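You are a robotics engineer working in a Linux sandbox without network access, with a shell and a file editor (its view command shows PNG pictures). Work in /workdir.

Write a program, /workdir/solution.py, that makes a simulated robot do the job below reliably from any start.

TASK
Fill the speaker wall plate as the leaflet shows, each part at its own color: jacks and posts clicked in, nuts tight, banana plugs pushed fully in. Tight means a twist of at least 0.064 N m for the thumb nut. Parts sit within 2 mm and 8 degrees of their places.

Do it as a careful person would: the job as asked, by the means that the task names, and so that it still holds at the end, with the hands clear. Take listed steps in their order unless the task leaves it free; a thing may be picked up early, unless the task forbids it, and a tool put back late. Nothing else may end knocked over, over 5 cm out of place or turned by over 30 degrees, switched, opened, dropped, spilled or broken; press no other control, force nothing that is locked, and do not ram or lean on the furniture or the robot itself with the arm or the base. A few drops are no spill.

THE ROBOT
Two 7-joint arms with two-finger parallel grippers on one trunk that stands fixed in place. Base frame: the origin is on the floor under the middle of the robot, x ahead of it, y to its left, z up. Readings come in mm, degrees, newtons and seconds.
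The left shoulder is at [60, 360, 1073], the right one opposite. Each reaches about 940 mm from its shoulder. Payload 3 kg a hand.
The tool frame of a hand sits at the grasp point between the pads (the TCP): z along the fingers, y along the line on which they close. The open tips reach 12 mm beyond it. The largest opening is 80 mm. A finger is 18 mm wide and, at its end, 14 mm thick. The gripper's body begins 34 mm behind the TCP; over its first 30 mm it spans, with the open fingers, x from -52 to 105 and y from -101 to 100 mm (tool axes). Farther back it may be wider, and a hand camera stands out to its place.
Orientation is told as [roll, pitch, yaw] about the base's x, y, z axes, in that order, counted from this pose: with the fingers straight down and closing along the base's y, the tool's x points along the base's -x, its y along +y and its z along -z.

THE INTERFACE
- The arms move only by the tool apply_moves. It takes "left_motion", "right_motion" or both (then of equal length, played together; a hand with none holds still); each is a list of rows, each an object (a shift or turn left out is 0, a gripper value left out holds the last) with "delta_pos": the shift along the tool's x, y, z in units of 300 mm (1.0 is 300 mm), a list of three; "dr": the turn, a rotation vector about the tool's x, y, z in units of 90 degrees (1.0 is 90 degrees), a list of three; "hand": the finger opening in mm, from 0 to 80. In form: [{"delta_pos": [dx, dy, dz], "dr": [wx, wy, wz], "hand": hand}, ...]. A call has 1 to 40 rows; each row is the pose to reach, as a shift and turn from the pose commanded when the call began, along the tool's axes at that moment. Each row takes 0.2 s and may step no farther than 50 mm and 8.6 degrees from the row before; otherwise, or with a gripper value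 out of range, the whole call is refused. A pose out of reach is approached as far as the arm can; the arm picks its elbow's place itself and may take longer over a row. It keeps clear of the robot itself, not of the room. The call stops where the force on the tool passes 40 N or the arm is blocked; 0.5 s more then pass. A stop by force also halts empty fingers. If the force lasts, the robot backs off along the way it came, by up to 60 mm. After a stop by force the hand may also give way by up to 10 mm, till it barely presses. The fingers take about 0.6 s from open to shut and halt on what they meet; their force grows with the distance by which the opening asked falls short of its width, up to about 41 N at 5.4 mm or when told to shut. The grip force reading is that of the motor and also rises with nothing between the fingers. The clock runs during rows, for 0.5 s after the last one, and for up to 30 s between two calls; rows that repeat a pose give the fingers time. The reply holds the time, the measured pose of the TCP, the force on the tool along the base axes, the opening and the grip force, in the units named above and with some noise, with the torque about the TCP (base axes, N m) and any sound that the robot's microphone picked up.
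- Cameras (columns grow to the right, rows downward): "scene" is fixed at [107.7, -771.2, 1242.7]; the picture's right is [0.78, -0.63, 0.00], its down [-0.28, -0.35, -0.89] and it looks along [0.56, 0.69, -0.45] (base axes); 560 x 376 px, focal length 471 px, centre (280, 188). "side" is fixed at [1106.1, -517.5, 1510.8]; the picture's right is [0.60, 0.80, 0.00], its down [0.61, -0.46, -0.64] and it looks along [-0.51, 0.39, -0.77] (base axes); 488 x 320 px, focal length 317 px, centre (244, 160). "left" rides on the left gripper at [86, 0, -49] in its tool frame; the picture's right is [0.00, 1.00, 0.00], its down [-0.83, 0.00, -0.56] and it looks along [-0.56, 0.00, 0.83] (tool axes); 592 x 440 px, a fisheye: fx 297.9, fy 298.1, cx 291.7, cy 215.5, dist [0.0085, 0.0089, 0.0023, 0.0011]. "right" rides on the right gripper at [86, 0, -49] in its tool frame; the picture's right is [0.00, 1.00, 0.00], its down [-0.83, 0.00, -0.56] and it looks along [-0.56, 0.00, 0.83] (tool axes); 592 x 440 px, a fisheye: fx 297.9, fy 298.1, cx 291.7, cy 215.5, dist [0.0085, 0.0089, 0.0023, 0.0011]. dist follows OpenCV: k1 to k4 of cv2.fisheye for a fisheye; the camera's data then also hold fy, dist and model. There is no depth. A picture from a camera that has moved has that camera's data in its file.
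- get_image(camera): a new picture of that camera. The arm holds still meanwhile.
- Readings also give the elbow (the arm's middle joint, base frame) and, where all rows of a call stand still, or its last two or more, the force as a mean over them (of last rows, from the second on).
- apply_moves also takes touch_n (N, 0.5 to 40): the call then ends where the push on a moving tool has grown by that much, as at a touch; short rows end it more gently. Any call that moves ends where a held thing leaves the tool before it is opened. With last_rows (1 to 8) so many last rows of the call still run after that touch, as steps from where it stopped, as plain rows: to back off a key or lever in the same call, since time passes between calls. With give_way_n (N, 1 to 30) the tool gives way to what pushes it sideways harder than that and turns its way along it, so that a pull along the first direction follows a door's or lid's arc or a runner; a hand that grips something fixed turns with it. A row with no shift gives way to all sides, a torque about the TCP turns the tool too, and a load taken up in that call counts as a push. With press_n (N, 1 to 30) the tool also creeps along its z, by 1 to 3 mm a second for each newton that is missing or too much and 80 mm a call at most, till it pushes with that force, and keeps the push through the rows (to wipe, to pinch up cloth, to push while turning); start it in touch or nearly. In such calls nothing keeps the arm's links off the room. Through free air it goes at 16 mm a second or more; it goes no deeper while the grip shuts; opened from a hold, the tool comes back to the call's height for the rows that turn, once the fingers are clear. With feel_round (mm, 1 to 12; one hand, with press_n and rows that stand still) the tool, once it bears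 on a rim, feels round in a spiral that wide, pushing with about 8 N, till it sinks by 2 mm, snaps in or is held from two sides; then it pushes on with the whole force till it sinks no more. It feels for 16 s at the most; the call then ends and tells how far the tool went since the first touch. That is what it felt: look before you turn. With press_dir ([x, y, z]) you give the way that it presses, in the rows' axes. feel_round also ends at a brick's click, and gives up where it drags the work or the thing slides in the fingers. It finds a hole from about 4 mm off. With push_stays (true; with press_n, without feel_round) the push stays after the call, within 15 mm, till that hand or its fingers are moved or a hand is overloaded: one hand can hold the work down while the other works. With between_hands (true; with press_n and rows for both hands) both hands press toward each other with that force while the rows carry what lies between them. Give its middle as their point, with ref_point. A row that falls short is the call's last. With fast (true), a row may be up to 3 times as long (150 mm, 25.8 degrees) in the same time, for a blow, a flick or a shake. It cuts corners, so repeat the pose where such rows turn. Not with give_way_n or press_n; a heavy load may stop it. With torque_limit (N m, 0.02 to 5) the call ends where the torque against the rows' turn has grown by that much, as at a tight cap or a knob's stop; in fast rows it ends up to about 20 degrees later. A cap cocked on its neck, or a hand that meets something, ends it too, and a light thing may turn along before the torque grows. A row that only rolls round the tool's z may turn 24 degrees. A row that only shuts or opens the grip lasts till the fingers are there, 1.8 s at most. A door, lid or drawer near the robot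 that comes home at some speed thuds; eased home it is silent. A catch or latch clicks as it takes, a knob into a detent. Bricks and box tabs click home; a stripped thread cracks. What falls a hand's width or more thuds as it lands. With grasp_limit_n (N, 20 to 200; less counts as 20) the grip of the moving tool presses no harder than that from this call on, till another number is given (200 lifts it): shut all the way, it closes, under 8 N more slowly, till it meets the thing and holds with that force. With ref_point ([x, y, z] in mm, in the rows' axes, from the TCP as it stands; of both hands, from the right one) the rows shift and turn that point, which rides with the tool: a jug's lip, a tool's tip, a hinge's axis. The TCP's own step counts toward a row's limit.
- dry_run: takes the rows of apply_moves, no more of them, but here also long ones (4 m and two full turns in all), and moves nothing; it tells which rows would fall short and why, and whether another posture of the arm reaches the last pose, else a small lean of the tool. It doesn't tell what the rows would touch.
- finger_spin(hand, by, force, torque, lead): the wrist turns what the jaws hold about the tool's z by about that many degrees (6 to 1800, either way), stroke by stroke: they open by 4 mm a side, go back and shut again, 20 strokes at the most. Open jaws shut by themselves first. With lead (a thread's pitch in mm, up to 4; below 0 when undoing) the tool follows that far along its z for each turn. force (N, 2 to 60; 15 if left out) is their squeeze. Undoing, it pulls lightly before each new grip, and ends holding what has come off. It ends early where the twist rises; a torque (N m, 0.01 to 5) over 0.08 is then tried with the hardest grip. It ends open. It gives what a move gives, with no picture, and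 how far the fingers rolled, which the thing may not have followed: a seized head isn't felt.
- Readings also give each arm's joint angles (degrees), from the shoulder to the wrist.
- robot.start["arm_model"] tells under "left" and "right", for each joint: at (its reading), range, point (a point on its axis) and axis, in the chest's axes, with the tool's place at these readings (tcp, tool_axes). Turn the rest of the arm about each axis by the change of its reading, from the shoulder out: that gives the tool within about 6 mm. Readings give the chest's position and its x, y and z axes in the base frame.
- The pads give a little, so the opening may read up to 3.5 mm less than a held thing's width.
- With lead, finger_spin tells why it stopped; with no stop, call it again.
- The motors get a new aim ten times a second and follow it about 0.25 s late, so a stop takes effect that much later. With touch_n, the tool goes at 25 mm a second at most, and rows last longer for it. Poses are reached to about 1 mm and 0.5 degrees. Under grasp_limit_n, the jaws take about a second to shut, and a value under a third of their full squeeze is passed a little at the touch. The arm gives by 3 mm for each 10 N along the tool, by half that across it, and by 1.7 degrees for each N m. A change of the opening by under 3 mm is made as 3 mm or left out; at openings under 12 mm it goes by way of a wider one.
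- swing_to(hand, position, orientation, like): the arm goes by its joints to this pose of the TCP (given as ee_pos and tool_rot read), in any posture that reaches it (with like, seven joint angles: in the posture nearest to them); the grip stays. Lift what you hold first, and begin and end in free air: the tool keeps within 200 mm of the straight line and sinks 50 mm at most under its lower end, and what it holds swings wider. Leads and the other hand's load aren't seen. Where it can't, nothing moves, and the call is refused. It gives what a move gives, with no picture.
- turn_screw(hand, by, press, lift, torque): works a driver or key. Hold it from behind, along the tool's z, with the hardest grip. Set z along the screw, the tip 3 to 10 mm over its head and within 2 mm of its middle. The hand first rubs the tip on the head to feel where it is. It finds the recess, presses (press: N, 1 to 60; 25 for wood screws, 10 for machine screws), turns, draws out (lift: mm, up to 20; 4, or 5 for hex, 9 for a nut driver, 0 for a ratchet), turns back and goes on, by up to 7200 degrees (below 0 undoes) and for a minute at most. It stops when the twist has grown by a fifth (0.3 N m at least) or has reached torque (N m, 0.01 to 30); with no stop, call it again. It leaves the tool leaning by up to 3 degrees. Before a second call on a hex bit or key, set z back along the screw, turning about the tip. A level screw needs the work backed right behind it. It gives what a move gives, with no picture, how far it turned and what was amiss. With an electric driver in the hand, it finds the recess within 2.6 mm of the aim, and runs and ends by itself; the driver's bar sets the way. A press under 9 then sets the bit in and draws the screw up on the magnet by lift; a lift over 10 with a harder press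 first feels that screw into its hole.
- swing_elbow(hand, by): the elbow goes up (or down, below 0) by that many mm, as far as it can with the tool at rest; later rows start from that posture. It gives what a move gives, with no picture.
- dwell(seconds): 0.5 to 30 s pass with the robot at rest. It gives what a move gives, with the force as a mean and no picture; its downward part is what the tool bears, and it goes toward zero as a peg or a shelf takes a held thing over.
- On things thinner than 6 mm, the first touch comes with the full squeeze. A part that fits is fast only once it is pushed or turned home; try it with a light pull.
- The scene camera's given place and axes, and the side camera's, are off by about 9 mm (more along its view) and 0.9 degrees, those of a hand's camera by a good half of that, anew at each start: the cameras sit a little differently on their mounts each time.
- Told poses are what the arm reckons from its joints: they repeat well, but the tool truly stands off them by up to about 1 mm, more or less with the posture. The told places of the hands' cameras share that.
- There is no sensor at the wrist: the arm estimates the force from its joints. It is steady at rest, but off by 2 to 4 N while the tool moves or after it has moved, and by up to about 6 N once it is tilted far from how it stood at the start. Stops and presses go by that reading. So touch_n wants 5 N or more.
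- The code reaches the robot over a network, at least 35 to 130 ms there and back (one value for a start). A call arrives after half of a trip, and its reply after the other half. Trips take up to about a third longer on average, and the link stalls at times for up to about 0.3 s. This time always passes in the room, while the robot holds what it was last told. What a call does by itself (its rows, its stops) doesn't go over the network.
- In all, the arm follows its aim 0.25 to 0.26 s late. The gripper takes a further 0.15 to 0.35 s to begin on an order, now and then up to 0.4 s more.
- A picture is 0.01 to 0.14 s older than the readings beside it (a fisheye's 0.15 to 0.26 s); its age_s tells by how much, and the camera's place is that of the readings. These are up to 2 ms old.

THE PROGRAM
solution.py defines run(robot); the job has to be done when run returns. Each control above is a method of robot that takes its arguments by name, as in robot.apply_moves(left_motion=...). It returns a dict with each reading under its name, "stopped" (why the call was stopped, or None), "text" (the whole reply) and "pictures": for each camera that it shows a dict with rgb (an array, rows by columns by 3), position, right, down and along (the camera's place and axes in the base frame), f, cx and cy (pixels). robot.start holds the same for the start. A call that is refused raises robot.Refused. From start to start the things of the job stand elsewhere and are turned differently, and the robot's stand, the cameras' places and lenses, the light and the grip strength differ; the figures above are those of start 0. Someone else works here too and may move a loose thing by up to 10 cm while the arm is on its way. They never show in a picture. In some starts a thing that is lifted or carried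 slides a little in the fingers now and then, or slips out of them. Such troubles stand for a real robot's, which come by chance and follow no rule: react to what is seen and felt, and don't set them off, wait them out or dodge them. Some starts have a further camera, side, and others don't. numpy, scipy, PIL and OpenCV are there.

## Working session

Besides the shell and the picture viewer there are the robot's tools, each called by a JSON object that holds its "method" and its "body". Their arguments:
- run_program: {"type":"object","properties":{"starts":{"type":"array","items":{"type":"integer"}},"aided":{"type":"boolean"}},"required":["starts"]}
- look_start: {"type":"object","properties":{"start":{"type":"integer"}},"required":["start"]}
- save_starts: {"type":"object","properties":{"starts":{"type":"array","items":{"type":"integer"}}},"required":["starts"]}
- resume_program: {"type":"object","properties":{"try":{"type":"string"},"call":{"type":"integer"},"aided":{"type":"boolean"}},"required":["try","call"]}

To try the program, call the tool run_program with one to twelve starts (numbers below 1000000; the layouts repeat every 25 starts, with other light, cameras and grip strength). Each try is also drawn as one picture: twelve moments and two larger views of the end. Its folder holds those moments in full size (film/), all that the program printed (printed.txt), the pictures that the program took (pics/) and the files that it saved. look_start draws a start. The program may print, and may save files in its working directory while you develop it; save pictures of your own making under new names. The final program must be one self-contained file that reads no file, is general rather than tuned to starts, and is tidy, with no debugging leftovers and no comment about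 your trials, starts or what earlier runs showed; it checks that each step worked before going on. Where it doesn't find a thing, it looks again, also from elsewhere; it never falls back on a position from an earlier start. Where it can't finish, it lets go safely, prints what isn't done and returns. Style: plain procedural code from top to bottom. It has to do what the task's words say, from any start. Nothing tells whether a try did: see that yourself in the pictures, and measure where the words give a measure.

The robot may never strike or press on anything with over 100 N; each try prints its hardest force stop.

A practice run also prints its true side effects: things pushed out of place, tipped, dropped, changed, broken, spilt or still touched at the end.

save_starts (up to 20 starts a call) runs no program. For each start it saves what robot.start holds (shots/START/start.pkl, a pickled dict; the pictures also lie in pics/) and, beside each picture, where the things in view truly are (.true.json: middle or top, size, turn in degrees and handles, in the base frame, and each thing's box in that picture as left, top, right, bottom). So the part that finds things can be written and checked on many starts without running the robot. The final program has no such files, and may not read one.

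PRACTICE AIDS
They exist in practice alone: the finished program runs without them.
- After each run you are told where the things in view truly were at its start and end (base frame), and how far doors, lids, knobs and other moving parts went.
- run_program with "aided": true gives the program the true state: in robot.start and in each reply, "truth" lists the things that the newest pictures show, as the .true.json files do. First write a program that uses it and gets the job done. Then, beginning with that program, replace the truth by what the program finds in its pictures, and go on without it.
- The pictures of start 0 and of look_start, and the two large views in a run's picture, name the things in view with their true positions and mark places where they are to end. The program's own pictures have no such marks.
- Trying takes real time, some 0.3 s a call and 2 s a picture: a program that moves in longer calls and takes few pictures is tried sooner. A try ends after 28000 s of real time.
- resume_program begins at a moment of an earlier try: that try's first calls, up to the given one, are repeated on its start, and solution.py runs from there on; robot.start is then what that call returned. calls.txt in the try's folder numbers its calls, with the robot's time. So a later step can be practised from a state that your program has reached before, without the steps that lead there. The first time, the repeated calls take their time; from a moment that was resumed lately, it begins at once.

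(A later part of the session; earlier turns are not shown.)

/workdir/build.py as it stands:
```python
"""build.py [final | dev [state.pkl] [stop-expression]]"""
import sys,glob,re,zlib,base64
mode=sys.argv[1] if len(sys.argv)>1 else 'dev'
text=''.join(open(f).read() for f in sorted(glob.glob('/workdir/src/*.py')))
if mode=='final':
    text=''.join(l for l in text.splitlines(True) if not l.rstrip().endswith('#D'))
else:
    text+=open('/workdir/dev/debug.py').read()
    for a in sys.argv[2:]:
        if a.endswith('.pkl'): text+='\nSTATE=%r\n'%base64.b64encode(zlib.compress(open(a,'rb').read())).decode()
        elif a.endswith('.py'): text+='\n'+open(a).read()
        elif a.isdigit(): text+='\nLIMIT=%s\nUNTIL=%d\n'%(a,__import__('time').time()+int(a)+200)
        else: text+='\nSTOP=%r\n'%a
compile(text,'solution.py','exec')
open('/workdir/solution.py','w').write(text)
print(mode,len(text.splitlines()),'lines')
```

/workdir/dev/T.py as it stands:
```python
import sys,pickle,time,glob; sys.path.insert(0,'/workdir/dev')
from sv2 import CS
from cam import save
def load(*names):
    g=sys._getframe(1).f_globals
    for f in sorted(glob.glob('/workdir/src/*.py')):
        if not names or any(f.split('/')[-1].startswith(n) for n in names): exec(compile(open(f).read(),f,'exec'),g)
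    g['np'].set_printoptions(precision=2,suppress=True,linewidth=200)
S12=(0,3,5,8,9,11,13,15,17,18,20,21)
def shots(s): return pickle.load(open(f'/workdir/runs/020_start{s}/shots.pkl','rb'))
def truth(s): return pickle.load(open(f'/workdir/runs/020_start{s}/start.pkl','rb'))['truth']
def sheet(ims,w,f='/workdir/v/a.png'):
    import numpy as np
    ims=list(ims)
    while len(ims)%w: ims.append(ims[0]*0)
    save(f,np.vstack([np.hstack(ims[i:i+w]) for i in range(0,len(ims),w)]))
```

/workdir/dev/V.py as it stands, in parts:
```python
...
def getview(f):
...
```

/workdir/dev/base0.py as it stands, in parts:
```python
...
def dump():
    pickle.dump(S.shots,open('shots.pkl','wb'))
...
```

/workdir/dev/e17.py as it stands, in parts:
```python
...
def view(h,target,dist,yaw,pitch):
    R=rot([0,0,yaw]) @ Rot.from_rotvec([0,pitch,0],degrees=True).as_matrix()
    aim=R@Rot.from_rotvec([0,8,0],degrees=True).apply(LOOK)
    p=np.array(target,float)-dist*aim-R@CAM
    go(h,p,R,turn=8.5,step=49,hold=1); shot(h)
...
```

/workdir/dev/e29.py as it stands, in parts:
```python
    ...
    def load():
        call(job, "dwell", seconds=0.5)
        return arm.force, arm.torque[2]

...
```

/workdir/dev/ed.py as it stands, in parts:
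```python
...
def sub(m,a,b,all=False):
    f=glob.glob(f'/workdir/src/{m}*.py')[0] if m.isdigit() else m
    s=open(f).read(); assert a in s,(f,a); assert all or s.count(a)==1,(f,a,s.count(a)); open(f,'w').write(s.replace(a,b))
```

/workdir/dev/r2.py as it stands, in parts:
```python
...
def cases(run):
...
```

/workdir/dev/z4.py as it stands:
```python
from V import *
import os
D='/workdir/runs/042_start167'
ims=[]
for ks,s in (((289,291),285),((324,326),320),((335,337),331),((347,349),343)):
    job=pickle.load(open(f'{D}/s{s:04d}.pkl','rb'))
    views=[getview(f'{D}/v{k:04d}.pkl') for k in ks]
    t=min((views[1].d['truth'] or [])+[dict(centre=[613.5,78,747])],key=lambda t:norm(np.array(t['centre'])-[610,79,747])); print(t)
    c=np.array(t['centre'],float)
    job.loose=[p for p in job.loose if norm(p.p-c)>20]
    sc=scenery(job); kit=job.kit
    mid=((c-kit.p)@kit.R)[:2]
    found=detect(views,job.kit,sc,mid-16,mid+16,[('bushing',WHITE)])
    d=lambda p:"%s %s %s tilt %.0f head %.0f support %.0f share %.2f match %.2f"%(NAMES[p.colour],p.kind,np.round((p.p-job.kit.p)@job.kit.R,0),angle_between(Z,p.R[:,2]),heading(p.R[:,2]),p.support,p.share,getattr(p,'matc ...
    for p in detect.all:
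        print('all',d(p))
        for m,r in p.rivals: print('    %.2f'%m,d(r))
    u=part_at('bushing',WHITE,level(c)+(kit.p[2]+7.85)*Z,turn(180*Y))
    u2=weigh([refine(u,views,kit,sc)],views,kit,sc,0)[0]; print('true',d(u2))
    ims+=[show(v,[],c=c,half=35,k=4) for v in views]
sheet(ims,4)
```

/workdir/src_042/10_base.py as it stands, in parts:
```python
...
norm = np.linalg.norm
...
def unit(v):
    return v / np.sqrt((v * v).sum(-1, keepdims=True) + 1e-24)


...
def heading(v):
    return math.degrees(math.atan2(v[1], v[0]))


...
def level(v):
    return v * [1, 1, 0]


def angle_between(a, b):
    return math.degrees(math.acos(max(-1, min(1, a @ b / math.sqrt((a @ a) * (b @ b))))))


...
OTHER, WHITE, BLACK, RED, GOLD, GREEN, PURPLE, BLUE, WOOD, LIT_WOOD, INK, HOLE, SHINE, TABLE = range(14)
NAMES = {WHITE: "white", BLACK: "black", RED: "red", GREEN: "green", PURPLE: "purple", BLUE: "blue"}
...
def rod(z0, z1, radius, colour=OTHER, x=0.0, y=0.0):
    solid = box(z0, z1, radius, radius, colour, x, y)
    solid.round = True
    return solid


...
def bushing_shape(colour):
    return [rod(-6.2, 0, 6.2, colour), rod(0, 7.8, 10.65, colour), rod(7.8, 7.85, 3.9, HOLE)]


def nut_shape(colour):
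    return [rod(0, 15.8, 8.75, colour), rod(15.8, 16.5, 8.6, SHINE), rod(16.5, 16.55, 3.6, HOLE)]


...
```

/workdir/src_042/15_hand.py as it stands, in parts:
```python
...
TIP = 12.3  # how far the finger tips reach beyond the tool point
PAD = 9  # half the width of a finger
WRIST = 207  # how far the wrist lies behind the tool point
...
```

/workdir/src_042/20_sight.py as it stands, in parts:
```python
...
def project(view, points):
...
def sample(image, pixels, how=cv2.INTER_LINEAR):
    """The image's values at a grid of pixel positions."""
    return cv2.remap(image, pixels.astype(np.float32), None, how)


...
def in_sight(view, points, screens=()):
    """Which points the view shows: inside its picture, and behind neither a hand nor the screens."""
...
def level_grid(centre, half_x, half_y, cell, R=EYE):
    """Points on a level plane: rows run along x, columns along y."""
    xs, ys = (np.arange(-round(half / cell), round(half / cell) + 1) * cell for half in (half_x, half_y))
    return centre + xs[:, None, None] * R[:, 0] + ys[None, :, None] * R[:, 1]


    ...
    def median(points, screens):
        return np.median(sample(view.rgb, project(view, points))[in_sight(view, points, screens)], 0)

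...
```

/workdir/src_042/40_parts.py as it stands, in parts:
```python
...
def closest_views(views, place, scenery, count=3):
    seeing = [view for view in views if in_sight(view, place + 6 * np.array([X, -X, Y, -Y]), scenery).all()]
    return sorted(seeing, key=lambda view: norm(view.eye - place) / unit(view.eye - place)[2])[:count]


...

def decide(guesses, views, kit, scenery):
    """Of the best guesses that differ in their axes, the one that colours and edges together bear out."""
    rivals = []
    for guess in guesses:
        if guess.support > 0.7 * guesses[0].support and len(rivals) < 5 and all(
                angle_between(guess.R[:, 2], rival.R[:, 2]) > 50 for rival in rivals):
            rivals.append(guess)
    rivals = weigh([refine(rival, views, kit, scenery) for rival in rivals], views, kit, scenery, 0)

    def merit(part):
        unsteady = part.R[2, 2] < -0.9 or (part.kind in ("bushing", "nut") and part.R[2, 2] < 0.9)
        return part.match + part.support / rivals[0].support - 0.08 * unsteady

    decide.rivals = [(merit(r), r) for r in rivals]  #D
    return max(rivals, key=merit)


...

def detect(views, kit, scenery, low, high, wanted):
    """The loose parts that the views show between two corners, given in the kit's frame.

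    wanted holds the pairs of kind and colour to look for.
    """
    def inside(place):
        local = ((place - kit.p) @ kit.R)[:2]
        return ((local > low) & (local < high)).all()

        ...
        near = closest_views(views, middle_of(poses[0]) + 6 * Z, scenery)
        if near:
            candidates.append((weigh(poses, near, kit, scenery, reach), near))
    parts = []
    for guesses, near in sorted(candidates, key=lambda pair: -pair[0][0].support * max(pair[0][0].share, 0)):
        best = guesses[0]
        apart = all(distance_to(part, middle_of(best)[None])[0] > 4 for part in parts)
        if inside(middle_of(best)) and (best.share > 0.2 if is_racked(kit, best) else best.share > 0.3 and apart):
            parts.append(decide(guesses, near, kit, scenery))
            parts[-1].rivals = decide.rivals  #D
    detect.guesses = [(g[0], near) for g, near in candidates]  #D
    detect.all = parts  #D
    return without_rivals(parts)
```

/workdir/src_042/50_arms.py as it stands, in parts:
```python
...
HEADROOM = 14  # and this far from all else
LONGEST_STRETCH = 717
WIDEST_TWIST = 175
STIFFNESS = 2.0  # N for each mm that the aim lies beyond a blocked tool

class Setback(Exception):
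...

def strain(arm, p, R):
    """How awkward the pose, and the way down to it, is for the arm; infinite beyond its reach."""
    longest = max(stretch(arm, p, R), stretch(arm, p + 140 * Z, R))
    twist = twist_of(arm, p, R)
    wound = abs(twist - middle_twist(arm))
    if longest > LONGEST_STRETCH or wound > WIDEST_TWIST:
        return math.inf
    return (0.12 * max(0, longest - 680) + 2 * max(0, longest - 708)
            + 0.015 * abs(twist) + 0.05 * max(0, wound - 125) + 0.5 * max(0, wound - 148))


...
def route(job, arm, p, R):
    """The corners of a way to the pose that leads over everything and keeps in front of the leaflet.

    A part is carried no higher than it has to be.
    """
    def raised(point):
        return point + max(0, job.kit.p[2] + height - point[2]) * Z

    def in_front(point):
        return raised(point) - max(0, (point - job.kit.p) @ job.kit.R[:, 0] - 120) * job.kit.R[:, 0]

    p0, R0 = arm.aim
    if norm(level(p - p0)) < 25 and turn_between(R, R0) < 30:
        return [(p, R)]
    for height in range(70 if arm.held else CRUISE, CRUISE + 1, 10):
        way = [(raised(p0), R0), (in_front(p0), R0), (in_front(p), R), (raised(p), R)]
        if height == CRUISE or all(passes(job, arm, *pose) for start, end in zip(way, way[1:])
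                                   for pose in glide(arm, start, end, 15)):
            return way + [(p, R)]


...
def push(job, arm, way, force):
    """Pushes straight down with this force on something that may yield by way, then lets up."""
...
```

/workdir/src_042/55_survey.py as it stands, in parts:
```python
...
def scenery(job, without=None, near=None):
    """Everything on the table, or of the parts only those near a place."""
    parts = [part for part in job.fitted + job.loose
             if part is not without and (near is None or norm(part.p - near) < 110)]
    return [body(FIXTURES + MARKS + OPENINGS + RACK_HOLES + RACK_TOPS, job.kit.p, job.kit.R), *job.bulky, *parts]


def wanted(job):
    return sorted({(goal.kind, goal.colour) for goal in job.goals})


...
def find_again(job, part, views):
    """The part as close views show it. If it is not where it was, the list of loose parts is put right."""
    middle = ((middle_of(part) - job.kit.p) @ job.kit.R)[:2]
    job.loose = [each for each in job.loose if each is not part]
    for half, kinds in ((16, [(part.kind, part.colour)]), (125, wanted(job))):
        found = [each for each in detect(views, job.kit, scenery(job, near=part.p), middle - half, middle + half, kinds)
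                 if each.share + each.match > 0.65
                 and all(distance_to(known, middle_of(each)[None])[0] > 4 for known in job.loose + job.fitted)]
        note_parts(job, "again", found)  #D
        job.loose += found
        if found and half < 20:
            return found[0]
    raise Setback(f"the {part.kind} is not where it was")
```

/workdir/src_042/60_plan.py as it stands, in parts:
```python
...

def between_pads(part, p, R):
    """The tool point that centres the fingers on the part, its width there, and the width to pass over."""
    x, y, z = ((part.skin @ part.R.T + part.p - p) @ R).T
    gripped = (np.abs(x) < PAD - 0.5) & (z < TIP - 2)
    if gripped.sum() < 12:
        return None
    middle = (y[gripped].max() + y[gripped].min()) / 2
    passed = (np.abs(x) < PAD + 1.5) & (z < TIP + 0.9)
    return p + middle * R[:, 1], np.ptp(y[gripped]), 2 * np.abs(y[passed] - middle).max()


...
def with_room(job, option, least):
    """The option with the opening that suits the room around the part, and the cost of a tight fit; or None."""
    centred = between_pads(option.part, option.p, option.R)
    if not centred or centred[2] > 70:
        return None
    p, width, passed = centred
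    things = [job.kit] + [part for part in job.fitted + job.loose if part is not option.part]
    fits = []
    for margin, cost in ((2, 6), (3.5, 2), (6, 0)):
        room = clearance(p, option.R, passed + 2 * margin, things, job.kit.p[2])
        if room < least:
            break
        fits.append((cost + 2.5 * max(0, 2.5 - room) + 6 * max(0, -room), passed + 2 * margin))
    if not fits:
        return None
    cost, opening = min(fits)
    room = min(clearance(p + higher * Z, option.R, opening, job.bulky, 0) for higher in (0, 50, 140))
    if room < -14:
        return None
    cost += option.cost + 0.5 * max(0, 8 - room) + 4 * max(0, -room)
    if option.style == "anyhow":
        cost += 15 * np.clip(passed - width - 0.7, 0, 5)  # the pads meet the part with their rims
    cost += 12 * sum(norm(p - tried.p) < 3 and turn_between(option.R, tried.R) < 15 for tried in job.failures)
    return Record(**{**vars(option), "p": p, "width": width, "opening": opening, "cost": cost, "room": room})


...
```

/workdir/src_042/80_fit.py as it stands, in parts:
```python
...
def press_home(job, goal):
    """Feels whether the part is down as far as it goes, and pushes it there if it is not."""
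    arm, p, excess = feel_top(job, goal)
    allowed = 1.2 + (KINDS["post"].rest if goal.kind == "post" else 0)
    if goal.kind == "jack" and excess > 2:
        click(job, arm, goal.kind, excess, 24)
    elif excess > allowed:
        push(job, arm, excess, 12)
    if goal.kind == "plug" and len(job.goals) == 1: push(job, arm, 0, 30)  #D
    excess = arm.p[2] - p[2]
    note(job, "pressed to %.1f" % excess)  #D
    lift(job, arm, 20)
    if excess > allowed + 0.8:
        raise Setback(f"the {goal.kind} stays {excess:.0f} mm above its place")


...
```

```bash
cd /workdir/dev && cat ed.py && cat > e31.py <<'E'
from ed import sub
sub('10','''    return [rod(-6.2, 0, 6.2, colour), rod(0, 7.8, 10.65, colour), rod(7.8, 7.85, 3.9, HOLE)]''',
'''    return [rod(-6.25, -6.2, 3.7, HOLE), rod(-6.2, 0, 6.2, colour), rod(0, 7.8, 10.65, colour), rod(7.8, 7.85, 3.9, HOLE)]''')
sub('10','''    return [rod(0, 15.8, 8.75, colour), rod(15.8, 16.5, 8.6, SHINE), rod(16.5, 16.55, 3.6, HOLE)]''',
'''    return [rod(-0.05, 0, 3.6, HOLE), rod(0, 15.8, 8.75, colour), rod(15.8, 16.5, 8.6, SHINE), rod(16.5, 16.55, 3.6, HOLE)]''')
sub('40','''    seeing = [view for view in views if in_sight(view, place + 6 * np.array([X, -X, Y, -Y]), scenery).all()]
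    return sorted(seeing, key=lambda view: norm(view.eye - place) / unit(view.eye - place)[2])[:count]
''','''    """The best views of a place, from among those that show the most of what lies around it."""
    shown = [in_sight(view, place + 6 * np.array([X, -X, Y, -Y]), scenery).sum() for view in views]
    seeing = [view for view, points in zip(views, shown) if points >= max(*shown, 2)]
    return sorted(seeing, key=lambda view: norm(view.eye - place) / unit(view.eye - place)[2])[:count]
''')
sub('40','''def decide(guesses, views, kit, scenery):
    """Of the best guesses that differ in their axes, the one that colours and edges together bear out."""
''','''def decide(guesses, views, kit, scenery, missed):
    """Of the best guesses that differ in their axes, the one that colours and edges together bear out.

    A pose counts for less each time that the fingers have missed a part taken to lie so.
    """
''')
sub('40','''        return part.match + part.support / rivals[0].support - 0.08 * unsteady
''','''        misses = sum(norm(each.p - part.p) < 12 and each.R[:, 2] @ part.R[:, 2] > 0.85 for each in missed)
        return part.match + part.support / rivals[0].support - 0.08 * (unsteady + misses)
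''')
sub('40','def detect(views, kit, scenery, low, high, wanted):','def detect(views, kit, scenery, low, high, wanted, missed=()):')
sub('40','decide(guesses, near, kit, scenery))','decide(guesses, near, kit, scenery, missed))')
sub('55','''    for half, kinds in ((16, [(part.kind, part.colour)]), (125, wanted(job))):
        found = [each for each in detect(views, job.kit, scenery(job, near=part.p), middle - half, middle + half, kinds)
                 if each.share + each.match > 0.65
''','''    missed = [option.part for option in job.failures]
    for half, kinds in ((16, [(part.kind, part.colour)]), (125, wanted(job))):
        found = detect(views, job.kit, scenery(job, near=part.p), middle - half, middle + half, kinds, missed)
        found = [each for each in found if each.share + each.match > 0.65
''')
sub('60','''def between_pads(part, p, R):
    """The tool point that centres the fingers on the part, its width there, and the width to pass over."""
    x, y, z = ((part.skin @ part.R.T + part.p - p) @ R).T
    gripped = (np.abs(x) < PAD - 0.5) & (z < TIP - 2)
''','''def between_pads(part, p, R, overlap):
    """The tool point that centres the fingers on the part, its width there, and the width to pass over.

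    The pads count as gripping what their tips pass by the overlap.
    """
    x, y, z = ((part.skin @ part.R.T + part.p - p) @ R).T
    gripped = (np.abs(x) < PAD - 0.5) & (z < TIP - overlap)
''')
sub('60','between_pads(option.part, option.p, option.R)','between_pads(option.part, option.p, option.R, 3.5 if option.style == "anyhow" else 2)')
sub('50','''LONGEST_STRETCH = 717
''','''LONGEST_STRETCH = 717
TIGHTEST_FOLD = 290  # nearer to the shoulder than this, the wrist may get stuck on its way up
''')
sub('50','''def strain(arm, p, R):''','''def cramp(arm, p, R):
    """The level shift that takes the wrist far enough from the shoulder."""
    outward = level(p - WRIST * R[:, 2] - arm.shoulder)
    return max(0, TIGHTEST_FOLD - norm(outward)) * unit(outward)


def strain(arm, p, R):''')
sub('50','''    return (0.12 * max(0, longest - 680) + 2 * max(0, longest - 708)
''','''    return (0.12 * max(0, longest - 680) + 2 * max(0, longest - 708) + 0.3 * norm(cramp(arm, p, R))
''')
sub('50','''    def raised(point):
        return point + max(0, job.kit.p[2] + height - point[2]) * Z

    def in_front(point):
        return raised(point) - max(0, (point - job.kit.p) @ job.kit.R[:, 0] - 120) * job.kit.R[:, 0]
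''','''    def raised(point, axes):
        return point + max(0, job.kit.p[2] + height - point[2]) * Z + cramp(arm, point, axes), axes

    def in_front(point, axes):
        return raised(point - max(0, (point - job.kit.p) @ job.kit.R[:, 0] - 120) * job.kit.R[:, 0], axes)
''')
sub('50','''        way = [(raised(p0), R0), (in_front(p0), R0), (in_front(p), R), (raised(p), R)]''',
'''        way = [raised(p0, R0), in_front(p0, R0), in_front(p, R), raised(p, R)]''')
sub('80','''    if goal.kind == "plug" and len(job.goals) == 1: push(job, arm, 0, 30)  #D
''','')
E
python3 e31.py && python3 z4.py && python3 z3.py | grep "^all"
```

```text
import glob
def sub(m,a,b,all=False):
    f=glob.glob(f'/workdir/src/{m}*.py')[0] if m.isdigit() else m
    s=open(f).read(); assert a in s,(f,a); assert all or s.count(a)==1,(f,a,s.count(a)); open(f,'w').write(s.replace(a,b))
{'name': 'insulating bushing', 'centre': [613.0, 78.0, 747.0], 'size': [21.0, 21.0, 14.0], 'yaw': 60.0, 'tilt': 180, 'foot_top_z': [740.0, 755.0]}
all white bushing [ 25. 167.   6.] tilt 0 head 168 support 282 share 0.71 match 0.45
    1.29 white bushing [ 28. 168.   8.] tilt 180 head 13 support 307 share 0.84 match 0.37
    1.37 white bushing [ 25. 167.   6.] tilt 0 head 168 support 282 share 0.71 match 0.45
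    1.04 white bushing [ 21. 167.  11.] tilt 90 head -4 support 255 share 0.69 match 0.29
    1.15 white bushing [ 29. 167.  11.] tilt 90 head -177 support 253 share 0.71 match 0.41
    1.11 white bushing [ 28. 170.   9.] tilt 56 head -126 support 249 share 0.63 match 0.37
true white bushing [ 27. 167.   8.] tilt 180 head -10 support 292 share 0.78 match 0.40
{'centre': [613.5, 78, 747]}
all white bushing [ 24. 168.   6.] tilt 0 head -174 support 255 share 0.65 match 0.47
    1.27 white bushing [ 28. 167.   8.] tilt 180 head -11 support 304 share 0.82 match 0.35
    1.13 white bushing [ 28. 168.  11.] tilt 90 head 180 support 255 share 0.71 match 0.37
    1.31 white bushing [ 24. 168.   6.] tilt 0 head -174 support 255 share 0.65 match 0.47
    1.01 white bushing [ 20. 169.  11.] tilt 90 head -14 support 249 share 0.68 match 0.27
    1.13 white bushing [ 27. 166.   9.] tilt 56 head 149 support 239 share 0.59 match 0.42
true white bushing [ 27. 167.   8.] tilt 180 head -10 support 301 share 0.81 match 0.42
{'name': 'insulating bushing', 'centre': [613.0, 77.0, 747.0], 'size': [21.0, 21.0, 14.0], 'yaw': 60.0, 'tilt': 180, 'foot_top_z': [740.0, 754.0]}
all white bushing [ 33. 167.   6.] tilt 0 head -7 support 262 share 0.65 match 0.51
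    1.30 white bushing [ 29. 167.   8.] tilt 180 head -167 support 313 share 0.86 match 0.38
    1.06 white bushing [ 35. 168.  11.] tilt 90 head -161 support 266 share 0.73 match 0.29
    1.34 white bushing [ 33. 167.   6.] tilt 0 head -7 support 262 share 0.65 match 0.51
    1.14 white bushing [ 29. 167.  11.] tilt 90 head 4 support 261 share 0.74 match 0.39
    1.08 white bushing [ 30. 169.   9.] tilt 56 head -61 support 260 share 0.69 match 0.33
true white bushing [ 29. 167.   8.] tilt 180 head -161 support 320 share 0.86 match 0.38
{'name': 'insulating bushing', 'centre': [613.0, 77.0, 747.0], 'size': [21.0, 21.0, 14.0], 'yaw': 60.0, 'tilt': 180, 'foot_top_z': [740.0, 754.0]}
all white bushing [ 25. 166.   6.] tilt 0 head -170 support 294 share 0.73 match 0.61
    1.36 white bushing [ 27. 167.   8.] tilt 180 head -4 support 308 share 0.83 match 0.44
    1.56 white bushing [ 25. 166.   6.] tilt 0 head -170 support 294 share 0.73 match 0.61
    1.21 white bushing [ 29. 165.   9.] tilt 56 head 152 support 276 share 0.72 match 0.40
    1.14 white bushing [ 27. 169.   9.] tilt 56 head -94 support 262 share 0.70 match 0.37
    0.98 white bushing [ 24. 167.  11.] tilt 90 head -5 support 235 share 0.68 match 0.30
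true white bushing [ 28. 167.   8.] tilt 180 head -21 support 335 share 0.89 match 0.39
all black post [ 15. 237.   9.] tilt 90 head -85 support 271 share 0.68 match 0.57
all black post [ 14. 238.   9.] tilt 90 head -85 support 278 share 0.70 match 0.47
```

```bash
cd /workdir/dev && nproc && cat > r4.py <<'E'
from V import *
import re,sys,os
from multiprocessing import Pool
exec(open('r2.py').read().split('for run in sys.argv')[0])
def work(run):
    res=[]
    vs=sorted(int(f[1:5]) for f in os.listdir(f'/workdir/runs/{run}') if f[0]=='v' and f.endswith('pkl'))
    for state,opt,old,n in cases(run):
        if opt[1] in('plug',): continue
        job=pickle.load(open(f'/workdir/runs/{run}/s{state:04d}.pkl','rb'))
        job.failures=[]
        views=[getview(f'/workdir/runs/{run}/v{k:04d}.pkl') for k in vs if state<k<=n][-2:]
        part=min((p for p in job.loose if p.kind==opt[1] and NAMES[p.colour]==opt[0]),key=lambda p:norm(p.p-opt[2]))
        find_again.__globals__["note_parts"]=lambda *a:None
        try: got=find_again(job,part,views)
        except Setback as e: res.append((run,n,opt[1],old,None,None)); continue
        res.append((run,n,opt[1],old,((got.p-job.kit.p)@job.kit.R,angle_between(Z,got.R[:,2])),[(m,angle_between(Z,r.R[:,2]),heading(r.R[:,2]),r.support,r.share,r.match) for m,r in got.rivals]))
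    return res
runs=sorted(d for d in os.listdir('/workdir/runs') if d.startswith(tuple(sys.argv[1:])))
with Pool(os.cpu_count()) as P: R=sum(P.map(work,runs,1),[])
pickle.dump(R,open('r4.pkl','wb'))
for run,n,kind,old,got,riv in R:
    m=re.search(r'\[(.*?)\] tilt (\d+)',old[0]); p=np.array([float(x) for x in m[1].split()])
    if got is None or norm(got[0]-p)>1.5 or abs(got[1]-float(m[2]))>10: print(run,n,old[0][:110],'NEW',got)
print(len(R))
E
time python3 r4.py 040 042
```

```text
2
040_start131 237 again red post [  7.7 253.4  27.9] tilt 90 head -39 share 0.60 match 0.52 | true off [ 15.8  14.4 -19.6] tilt  NEW None
040_start138 92 again white bushing [-43.9  35.5  55.1] tilt 90 head -133 share 0.63 match 0.21  NEW None
040_start144 68 again green jack [111.7  65.9  10.1] tilt 79 head -6 share 0.73 match 0.39  NEW None
042_start151 556 again red nut [-174.6 -364.1    0.1] tilt 0 head 0 share 0.79 match 0.80 | true off [ 0.3 -0.6 -1.3] tilt 0 ya NEW None
042_start162 273 again white bushing [133.1 -15.7   6.3] tilt 0 head -0 share 0.90 match 0.73 | true off [ 1.  -1.4 -0.9] tilt  NEW None
441
real	1m59.605s
user	3m40.238s
sys	0m5.364s
```

```bash
cd /workdir/dev && cat > z5.py <<'E'
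import pickle,numpy as np
R=pickle.load(open('r4.pkl','rb'))
for w,ws in ((1,0),(1.5,0),(2,0),(1,0.5),(1,1),(1,1.5)):
    out={}
    for run,n,kind,old,got,riv in R:
        if not riv or len(riv)<2: continue
        s0=max(r[3] for r in riv)
        cur=max(range(len(riv)),key=lambda i:riv[i][0])
        if '167' in run and kind=='bushing' and abs(got[0][1]-167)<5 and abs(got[0][0]-28)<8:
            inv=[i for i,r in enumerate(riv) if r[1]>170]
            if not inv: print('no inverted rival',n); continue
            cur=inv[0]; kind='inv'
        m=[r[0]+(w-1)*r[3]/s0+ws*r[4] for r in riv]
        out.setdefault(kind,[]).append(m[cur]-max(x for i,x in enumerate(m) if i!=cur))
    print(w,ws)
    for k,v in out.items(): print('   ',k,len(v),np.round(np.sort(v)[:9],2),'med %.2f'%np.median(v))
E
python3 z5.py
```

```text
1 0
    jack 97 [0.1  0.1  0.11 0.12 0.12 0.13 0.15 0.16 0.17] med 0.32
    bushing 90 [0.03 0.06 0.12 0.16 0.17 0.19 0.19 0.19 0.19] med 0.39
    post 122 [0.04 0.05 0.08 0.13 0.15 0.16 0.17 0.18 0.2 ] med 0.37
    inv 6 [-0.2  -0.14 -0.06 -0.05 -0.04 -0.02] med -0.05
1.5 0
    jack 97 [0.09 0.09 0.1  0.11 0.14 0.16 0.16 0.17 0.18] med 0.35
    bushing 90 [-0.07 -0.01  0.12  0.13  0.18  0.2   0.21  0.21  0.23] med 0.44
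    post 122 [0.07 0.11 0.13 0.18 0.19 0.22 0.23 0.23 0.28] med 0.49
    inv 6 [-0.17 -0.13 -0.    0.01  0.05  0.06] med 0.00
2 0
    jack 97 [0.07 0.07 0.08 0.1  0.16 0.17 0.17 0.18 0.2 ] med 0.40
    bushing 90 [-0.16 -0.07  0.11  0.11  0.18  0.21  0.23  0.23  0.24] med 0.48
    post 122 [0.1  0.18 0.19 0.21 0.25 0.28 0.28 0.3  0.33] med 0.62
    inv 6 [-0.15 -0.12  0.04  0.08  0.13  0.13] med 0.06
1 0.5
    jack 97 [0.12 0.12 0.12 0.14 0.14 0.16 0.18 0.19 0.23] med 0.38
    bushing 90 [-0.08 -0.04  0.1   0.12  0.18  0.2   0.2   0.21  0.22] med 0.43
    post 122 [0.04 0.07 0.08 0.15 0.16 0.17 0.17 0.19 0.24] med 0.46
    inv 6 [-0.15 -0.1   0.02  0.02  0.07  0.08] med 0.02
1 1
    jack 97 [0.12 0.14 0.14 0.16 0.16 0.17 0.2  0.22 0.26] med 0.43
    bushing 90 [-0.19 -0.14  0.05  0.12  0.18  0.2   0.22  0.24  0.24] med 0.47
    post 122 [0.04 0.08 0.09 0.17 0.17 0.18 0.18 0.2  0.26] med 0.55
    inv 6 [-0.1  -0.05  0.08  0.1   0.17  0.17] med 0.09
1 1.5
    jack 97 [0.13 0.16 0.16 0.17 0.17 0.17 0.25 0.25 0.27] med 0.49
    bushing 90 [-0.3  -0.23 -0.    0.12  0.19  0.21  0.23  0.24  0.25] med 0.50
    post 122 [0.04 0.08 0.11 0.17 0.19 0.19 0.19 0.2  0.28] med 0.65
    inv 6 [-0.05 -0.01  0.15  0.18  0.26  0.28] med 0.16
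```

```bash
cd /workdir/dev && cat >> z5.py <<'E'
print()
for run,n,kind,old,got,riv in R:
    if kind=='bushing' and riv and len(riv)>1:
        s0=max(r[3] for r in riv); m=[r[0]+r[4] for r in riv]; cur=max(range(len(riv)),key=lambda i:riv[i][0])
        if m[cur]-max(x for i,x in enumerate(m) if i!=cur)<0.19 and '167' not in run:
            print(run,n,old[0][6:150]); print(np.round(np.array(riv),2))
E
python3 z5.py | tail -42
```

```text
    jack 97 [0.1  0.1  0.11 0.12 0.12 0.13 0.15 0.16 0.17] med 0.32
    bushing 90 [0.03 0.06 0.12 0.16 0.17 0.19 0.19 0.19 0.19] med 0.39
    post 122 [0.04 0.05 0.08 0.13 0.15 0.16 0.17 0.18 0.2 ] med 0.37
    inv 6 [-0.2  -0.14 -0.06 -0.05 -0.04 -0.02] med -0.05
1.5 0
    jack 97 [0.09 0.09 0.1  0.11 0.14 0.16 0.16 0.17 0.18] med 0.35
    bushing 90 [-0.07 -0.01  0.12  0.13  0.18  0.2   0.21  0.21  0.23] med 0.44
    post 122 [0.07 0.11 0.13 0.18 0.19 0.22 0.23 0.23 0.28] med 0.49
    inv 6 [-0.17 -0.13 -0.    0.01  0.05  0.06] med 0.00
2 0
    jack 97 [0.07 0.07 0.08 0.1  0.16 0.17 0.17 0.18 0.2 ] med 0.40
    bushing 90 [-0.16 -0.07  0.11  0.11  0.18  0.21  0.23  0.23  0.24] med 0.48
    post 122 [0.1  0.18 0.19 0.21 0.25 0.28 0.28 0.3  0.33] med 0.62
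    inv 6 [-0.15 -0.12  0.04  0.08  0.13  0.13] med 0.06
1 0.5
    jack 97 [0.12 0.12 0.12 0.14 0.14 0.16 0.18 0.19 0.23] med 0.38
    bushing 90 [-0.08 -0.04  0.1   0.12  0.18  0.2   0.2   0.21  0.22] med 0.43
    post 122 [0.04 0.07 0.08 0.15 0.16 0.17 0.17 0.19 0.24] med 0.46
    inv 6 [-0.15 -0.1   0.02  0.02  0.07  0.08] med 0.02
1 1
    jack 97 [0.12 0.14 0.14 0.16 0.16 0.17 0.2  0.22 0.26] med 0.43
    bushing 90 [-0.19 -0.14  0.05  0.12  0.18  0.2   0.22  0.24  0.24] med 0.47
    post 122 [0.04 0.08 0.09 0.17 0.17 0.18 0.18 0.2  0.26] med 0.55
    inv 6 [-0.1  -0.05  0.08  0.1   0.17  0.17] med 0.09
1 1.5
    jack 97 [0.13 0.16 0.16 0.17 0.17 0.17 0.25 0.25 0.27] med 0.49
    bushing 90 [-0.3  -0.23 -0.    0.12  0.19  0.21  0.23  0.24  0.25] med 0.50
    post 122 [0.04 0.08 0.11 0.17 0.19 0.19 0.19 0.2  0.28] med 0.65
    inv 6 [-0.05 -0.01  0.15  0.18  0.26  0.28] med 0.16

042_start151 283 white bushing [  11.7 -134.2    6.3] tilt 0 head 0 share 0.81 match 0.48 | true off [-0.1  0.4 -0.9] tilt 0 yaw -163.0
[[ 1.3400e+00  5.5990e+01 -9.8820e+01  3.2517e+02  8.3000e-01  4.2000e-01]
 [ 1.4600e+00  2.1000e-01 -8.7990e+01  3.2161e+02  8.2000e-01  4.7000e-01]
 [ 1.1700e+00  5.5900e+01 -3.5120e+01  3.0519e+02  8.0000e-01  3.2000e-01]
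 [ 1.0700e+00  8.9880e+01  9.2140e+01  3.0361e+02  8.3000e-01  2.2000e-01]
 [ 1.0500e+00  5.5900e+01 -1.7105e+02  2.8544e+02  8.0000e-01  2.5000e-01]]
042_start166 191 white bushing [-108.2   40.1    6.3] tilt 0 head -1 share 0.77 match 0.33 | true off [ 0.6 -0.6 -1.2] tilt 0 yaw 176.0
[[ 1.4100e+00  1.7000e-01 -1.7636e+02  2.9904e+02  7.5000e-01  4.1000e-01]
 [ 1.2400e+00  5.5890e+01 -1.3730e+02  2.9725e+02  7.4000e-01  3.3000e-01]
 [ 1.1400e+00  5.5910e+01  1.5286e+02  2.8125e+02  7.2000e-01  2.8000e-01]
 [ 9.9000e-01  8.9930e+01  1.5380e+01  2.4972e+02  6.8000e-01  2.4000e-01]
 [ 9.2000e-01  1.7986e+02  1.8800e+01  2.3803e+02  6.5000e-01  2.1000e-01]]
```

```bash
cd /workdir/dev && python3 - <<'E'
from ed import sub
sub('40','return part.match + part.support / rivals[0].support - 0.08 * (unsteady + misses)','return part.match + part.share + part.support / rivals[0].support - 0.08 * unsteady - 0.12 * misses')
E
cd /workdir && python3 build.py dev 'len(job.goals)<=12' 600 runs/042_start167/s0320.pkl
```

```text
dev 2177 lines
```

{"method": "resume_program", "body": {"try": "042_start167", "call": 320, "aided": true}}

```text
start 167: the program ran to its end; ended at 554 s after 0 calls; force stops 0; side effects: none; picture: runs/043_start167/film.png
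truly, at the start (base frame, mm): insulating bushing middle [690.0, -49.0, 747.0], turned 136.0 degrees; banana plug middle [610.0, -363.0, 767.0], turned -90.0 degrees; insulating bushing middle [755.0, 198.0, 747.0], turned 132.0 degrees; banana plug middle [610.0, -271.0, 767.0], turned -90.0 degrees; insulating bushing middle [403.0, -77.0, 747.0], turned -84.0 degrees; banana plug middle [610.0, -409.0, 767.0], turned -90.0 degrees; insulating bushing middle [539.0, 84.0, 747.0], turned -45.0 degrees; banana plug middle [610.0, -317.0, 767.0], turned -90.0 degrees; binding post middle [575.0, 137.0, 762.0], turned -90.0 degrees; thumb nut middle [671.0, -245.0, 748.0], turned 7.0 degrees; binding post middle [575.0, 229.0, 762.0], turned -90.0 degrees; thumb nut middle [409.0, -299.0, 748.0], turned -177.0 degrees; binding post middle [570.0, 36.0, 749.0], turned -10.0 degrees; thumb nut middle [565.0, -252.0, 748.0], turned 139.0 degrees; binding post middle [610.0, 208.0, 749.0], turned -131.0 degrees; thumb nut middle [493.0, -297.0, 748.0], turned -25.0 degrees
truly, at the end (base frame, mm): 
stopped by the real-time guard
```

```bash
cd /workdir && python3 build.py dev 'len(job.goals)<=12' 1200 runs/042_start167/s0320.pkl
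```

```text
dev 2177 lines
```

{"method": "resume_program", "body": {"try": "042_start167", "call": 320, "aided": true}}

```text
start 167: the program ran to its end; ended at 636 s after 42 calls; force stops 0; side effects: none; picture: runs/044_start167/film.png
truly, at the start (base frame, mm): insulating bushing middle [690.0, -49.0, 747.0], turned 136.0 degrees; banana plug middle [610.0, -363.0, 767.0], turned -90.0 degrees; insulating bushing middle [755.0, 198.0, 747.0], turned 132.0 degrees; banana plug middle [610.0, -271.0, 767.0], turned -90.0 degrees; insulating bushing middle [403.0, -77.0, 747.0], turned -84.0 degrees; banana plug middle [610.0, -409.0, 767.0], turned -90.0 degrees; insulating bushing middle [539.0, 84.0, 747.0], turned -45.0 degrees; banana plug middle [610.0, -317.0, 767.0], turned -90.0 degrees; binding post middle [575.0, 137.0, 762.0], turned -90.0 degrees; thumb nut middle [671.0, -245.0, 748.0], turned 7.0 degrees; binding post middle [575.0, 229.0, 762.0], turned -90.0 degrees; thumb nut middle [409.0, -299.0, 748.0], turned -177.0 degrees; binding post middle [570.0, 36.0, 749.0], turned -10.0 degrees; thumb nut middle [565.0, -252.0, 748.0], turned 139.0 degrees; binding post middle [610.0, 208.0, 749.0], turned -131.0 degrees; thumb nut middle [493.0, -297.0, 748.0], turned -25.0 degrees
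truly, at the end (base frame, mm): insulating bushing middle [562.0, -38.0, 786.0], turned 111.0 degrees; banana plug middle [610.0, -363.0, 767.0], turned -90.0 degrees; insulating bushing middle [562.0, -143.0, 786.0], turned 51.0 degrees; banana plug middle [610.0, -271.0, 767.0], turned -90.0 degrees; insulating bushing middle [610.0, -143.0, 786.0], turned -77.0 degrees; banana plug middle [610.0, -409.0, 767.0], turned -90.0 degrees; insulating bushing middle [610.0, -38.0, 786.0], turned -20.0 degrees; banana plug middle [610.0, -317.0, 767.0], turned -90.0 degrees; binding post middle [575.0, 137.0, 762.0], turned -90.0 degrees; thumb nut middle [671.0, -245.0, 748.0], turned 7.0 degrees; binding post middle [575.0, 229.0, 762.0], turned -90.0 degrees; thumb nut middle [409.0, -299.0, 748.0], turned -177.0 degrees; binding post middle [570.0, 36.0, 749.0], turned -10.0 degrees; thumb nut middle [565.0, -252.0, 748.0], turned 139.0 degrees; binding post middle [610.0, 208.0, 749.0], turned -131.0 degrees; thumb nut middle [493.0, -297.0, 748.0], turned -25.0 degrees
stopped for debugging
```

```bash
cd /workdir && dev/lg 044_start167 320 400 175 | sed -e "s/np.float64//g" | grep -v fits
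```

```text
320 t554/0 STEP goals 13 held [None, None]
321 t559/5 mv r 19 [ 380.5 -491.2 999.4] e [ 0.5 -1.2 -1.1] 0.2 F [0.5, -3.2, 0.3] o 0.0 
322 t559/5 option left white bushing top fit [610. 79. 760.] lean 10 twist 7 open 35/22 cost 6.4 room 112
323 t563/8 mv l 14 [610.2 78.2 894.4] e [ 0.1 -0.4 -0.6] 0.2 F [-0.4, 0.2, 0.2] o 35.0 
325 t564/11 mv l 3 [610.2 78.8 825.6] e [0.1 0.2 0.6] 0.2 F [0.4, 1.1, -0.7] o 35.0 
326 t564/13 again white bushing [ 27.2 167.3 8. ] tilt 180 head -179 share 0.78 match 0.41 
327 t564/14 option left white bushing foot hand over [612. 78. 762.] lean 8 twist 27 open 31/12 cost 11.5 room 106
328 t567/15 mv l 5 [612.2 78. 792.2] e [-0. 0.3 -0.2] 0.0 F [0.9, 1.4, -0.2] o 31.1 
329 t569/17 mv l 8 [612.5 77.3 762.5] e [ 0.3 -0.4 0.1] 0.1 F [0.0, 0.9, 0.5] o 31.1 {T8} 
330 t571/19 mv l 1 [612.6 77.4 762.7] e [ 0.4 -0.3 0.3] 0.0 F [-0.1, 0.7, 0.7] o 13.4 {G20} 
331 t572/20 mv l 1 [612.7 77.4 762.7] e [ 0.5 -0.3 0.3] 0.0 F [-0.1, 0.7, 0.6] o 12.9 {G200} 
332 t574/22 mv l 4 [612.1 77.3 807.2] e [-0.1 -0.4 -0.2] 0.0 F [0.4, 0.4, 0.4] o 12.9 
332 t574/22 STEP goals 13 held [('bushing', 'hand over'), None]
333 t582/35 mv l 30 [455.5 0.7 898.5] e [-0.5 0.7 0. ] 0.3 F [2.6, -0.1, 1.2] o 12.9 
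334 t583/37 mv l 1 [455.5 0.7 898.5] e [-0.5 0.7 0. ] 0.3 F [2.5, -0.1, 1.2] o 12.9 
335 t586/44 mv r 12 [ 540.5 -130. 940.3] e [ 0.5 0. -0.2] 0.1 F [-0.5, -1.0, -0.5] o 35.0 
336 t590/51 mv r 16 [455.5 -81.8 904.6] e [0. 0.3 0.6] 0.2 F [-2.3, 0.7, 1.3] o 35.0 
337 t590/54 held bushing match 0.41 shift [ 0.37 -0.9 -0.29] turn [0.02 1.16 0. ] tilt 87 | true off [0.4 1.3 0.4] tilt 86 yaw -178.0
338 t591/57 mv r 2 [454.5 -47.5 901.3] e [-0.1 -0.4 0.9] 0.4 F [-2.9, -0.2, 0.9] o 35.0 
339 t593/62 mv r 7 [455.6 -27.1 899.1] e [ 1. 0.1 -0.2] 0.1 F [0.6, 0.5, 2.4] o 35.0 {T8} 
340 t595/67 mv r 1 [455.6 -27.1 899.1] e [ 1. 0.1 -0.2] 0.1 F [0.5, 0.6, 2.4] o 20.7 {G20} 
341 t597/70 mv r 1 [455.6 -27.1 899.1] e [ 1. 0.1 -0.2] 0.1 F [0.6, 0.6, 2.4] o 20.2 {G200} 
342 t598/73 mv l 1 [455.7 0.5 898.2] e [-0. 0.2 -0.3] 0.4 F [3.1, 0.8, 0.5] o 21.0 {G200} 
343 t599/76 mv l 4 [454.9 55.4 901.8] e [-0.9 0.2 -0.5] 0.4 F [2.8, 0.6, 1.4] o 21.0 
344 t605/90 mv l 27 [380.6 491.1 999.1] e [ 0.6 1.1 -1.4] 0.4 F [1.3, 1.1, -0.9] o 21.0 
344 t605/90 handed [-25. 31. 44. 139. 98. 63. -76.]
344 t605/90 STEP goals 13 held [None, ('bushing', 'fit')]
346 t610/101 mv r 17 [ 564.2 -141.3 822.9] e [ 1. 0.2 -0. ] 0.1 F [-0.2, -0.4, 0.7] o 20.2 
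347 t610/103 held bushing match 0.41 shift [-0.08 -0.28 1.69] turn [-0.02 0.46 0. ] tilt 0 | true off [ 0.6 -0.1 0.6] tilt 1 yaw -129.0
347 t610/103 marks 0.93 [-0.47 -0.13 0.03] [ 0. -0.01 0.02]
348 t612/107 mv r 2 [ 562. -142. 810.8] e [-0.5 -0.5 0.2] 0.4 F [2.0, -2.5, 0.7] o 20.2 
349 t612/109 mv r 2 [ 562.5 -141.3 811.1] e [0. 0.2 1. ] 0.3 F [0.5, -2.9, 0.9] o 20.2 
350 t614/114 mv r 11 [ 562.2 -141.3 804.9] e [-0.3 0.1 10.5] 0.1 F [0.3, -1.5, 0.4] o 20.2 {T6} ["stop7 's line, as far along as the tool got"]
351 t616/117 mv r 7 [ 562.3 -141.4 805.2] e [ 0.1 -0.1 10.8] 0.2 F [1.2, -1.1, 0.0] o 20.2 {T6} ["stop3 's line, as far along as the tool got"]
351 t616/117 lowered 4.8 [-0.07 0.09 0. ]
352 t621/131 mv r 3 [ 561.3 -142.2 799.7] e [-1. -0.8 -5.5] 0.8 F [0.2, -2.1, 2.1] o 20.2 {'press_n': 6, 'feel_round': 3} ['the right tool went since the first touch: [-0.9, -
353 t622/134 mv r 4 [ 561.3 -142.2 799.7] e [0. 0. 5.3] 0.7 F [-0.3, -2.5, 1.9] o 20.2 {T6} ["stop3 's line, as far along as the tool got"]
353 t622/134 felt -0.7 [-0.99 -0.62 -0. ]
354 t624/137 mv r 1 [ 561.3 -142.2 799.6] e [ 0. 0. -0.1] 0.6 F [-0.2, -2.4, 1.6] o 28.3 {G200} 
355 t625/139 mv r 3 [ 561.1 -142.1 827.7] e [-0.2 0.1 0. ] 0.7 F [0.6, -1.4, 0.7] o 28.3 
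355 t625/139 STEP goals 13 held [None, None]
356 t628/143 swung left [-29. -31. 8. 160. 5. 51. -26.] [ 380. 490. 1001.]
358 t629/145 mv r 2 [ 562.2 -142.6 831.5] e [-0.1 -0.7 -0.1] 0.1 F [0.2, -1.9, 0.3] o 0.0 
359 t629/147 marks 0.94 [-0.34 -0.06 0.09] [ 0. -0.01 0.03]
360 t631/150 mv r 2 [ 561.8 -142.1 818.4] e [-0.2 -0.2 0.5] 0.2 F [0.4, -3.8, -0.8] o 0.0 
361 t634/155 mv r 13 [ 562.9 -142.2 805.1] e [ 1. -0.2 5.9] 0.1 F [1.6, -2.1, 0.8] o 0.0 {T5} ["stop12 's line, as far along as the tool got"]
361 t634/155 top of bushing -0.1
361 t634/155 pressed to -0.1
362 t636/159 mv r 3 [ 561.7 -141.8 823.9] e [-1.2 0.4 -1.2] 0.2 F [0.6, -0.6, 0.3] o 0.0 
362 t636/159 STEP goals 12 held [None, None]
```

View /workdir/runs/042_start170/film.png

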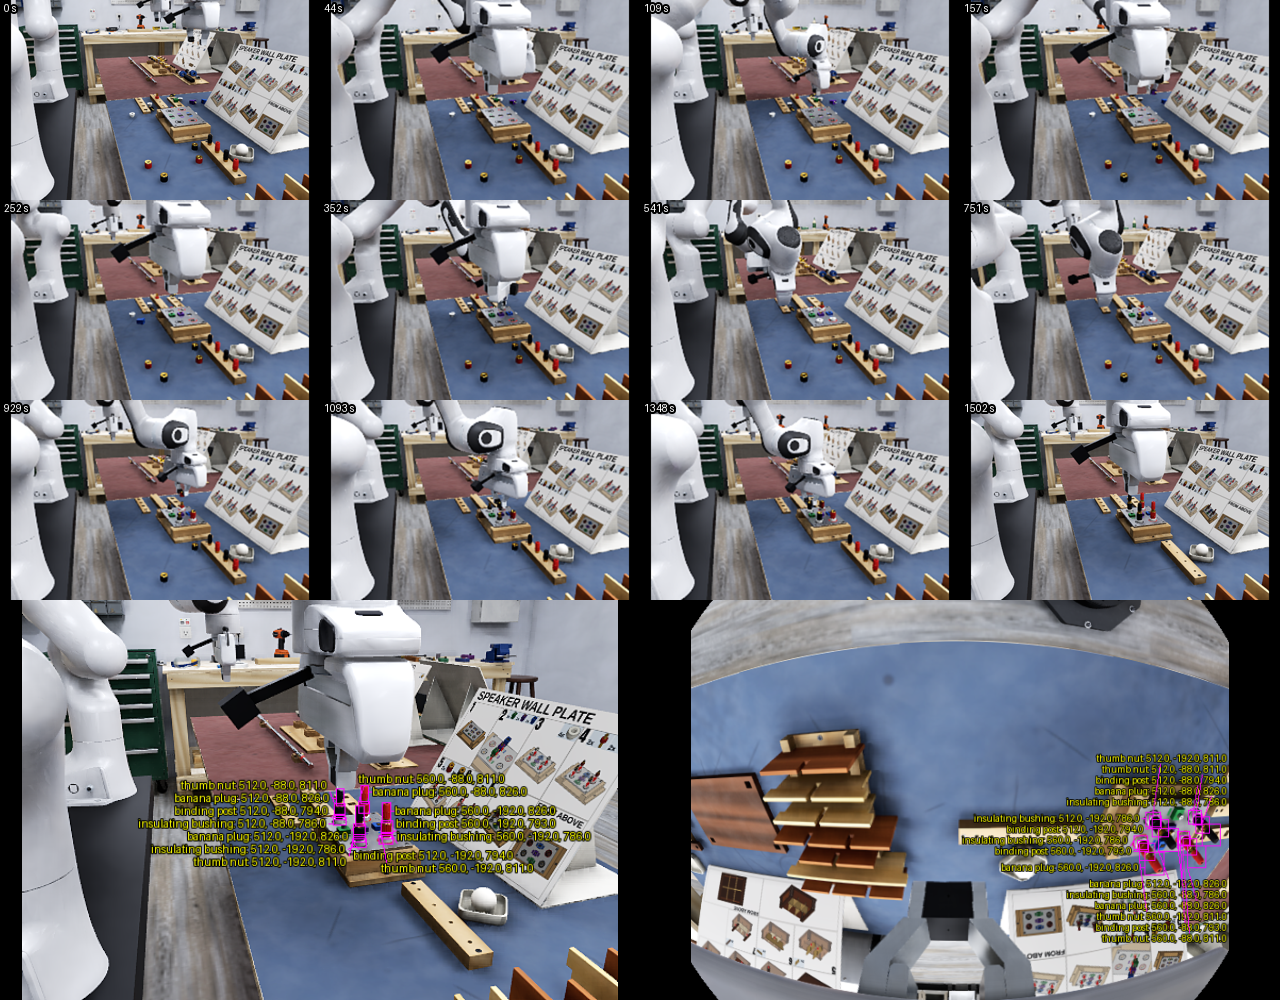

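```bash
cd /workdir/dev && cat > z6.py <<'E'
from V import *
import os
def top(v,kit,z):
    g=level_grid(kit.p+z*Z,62,90,0.55,kit.R)[::-1,::-1]
    return sample(v.rgb,project(v,g))
ims=[]
for run in sys.argv[1:]:
    D=f'/workdir/runs/{run}'
    vs=sorted(int(f[1:5]) for f in os.listdir(D) if f[0]=='v' and f.endswith('pkl'))
    ss=sorted(int(f[1:5]) for f in os.listdir(D) if f[0]=='s' and f.endswith('pkl') and f[1].isdigit())
    job=pickle.load(open(f'{D}/s{ss[-1]:04d}.pkl','rb'))
    L=open(D+'/log.txt').read().split('\n')
    k_nut=next(int(l.split()[0]) for l in L if 'held nut' in l and 'tilt 4' not in l[-60:-30])
    k_plug=next(int(l.split()[0]) for l in L if 'top of plug' in l)
    ims+=[top(getview(f'{D}/v{k:04d}.pkl'),job.kit,z) for k,z in ((vs[0],44.5),(k_nut,52),(vs[-1],60))]
sheet(ims,3)
E
python3 z6.py 042_start158 042_start151 042_start172 042_start166 042_start168
```

```text
(no output)
```

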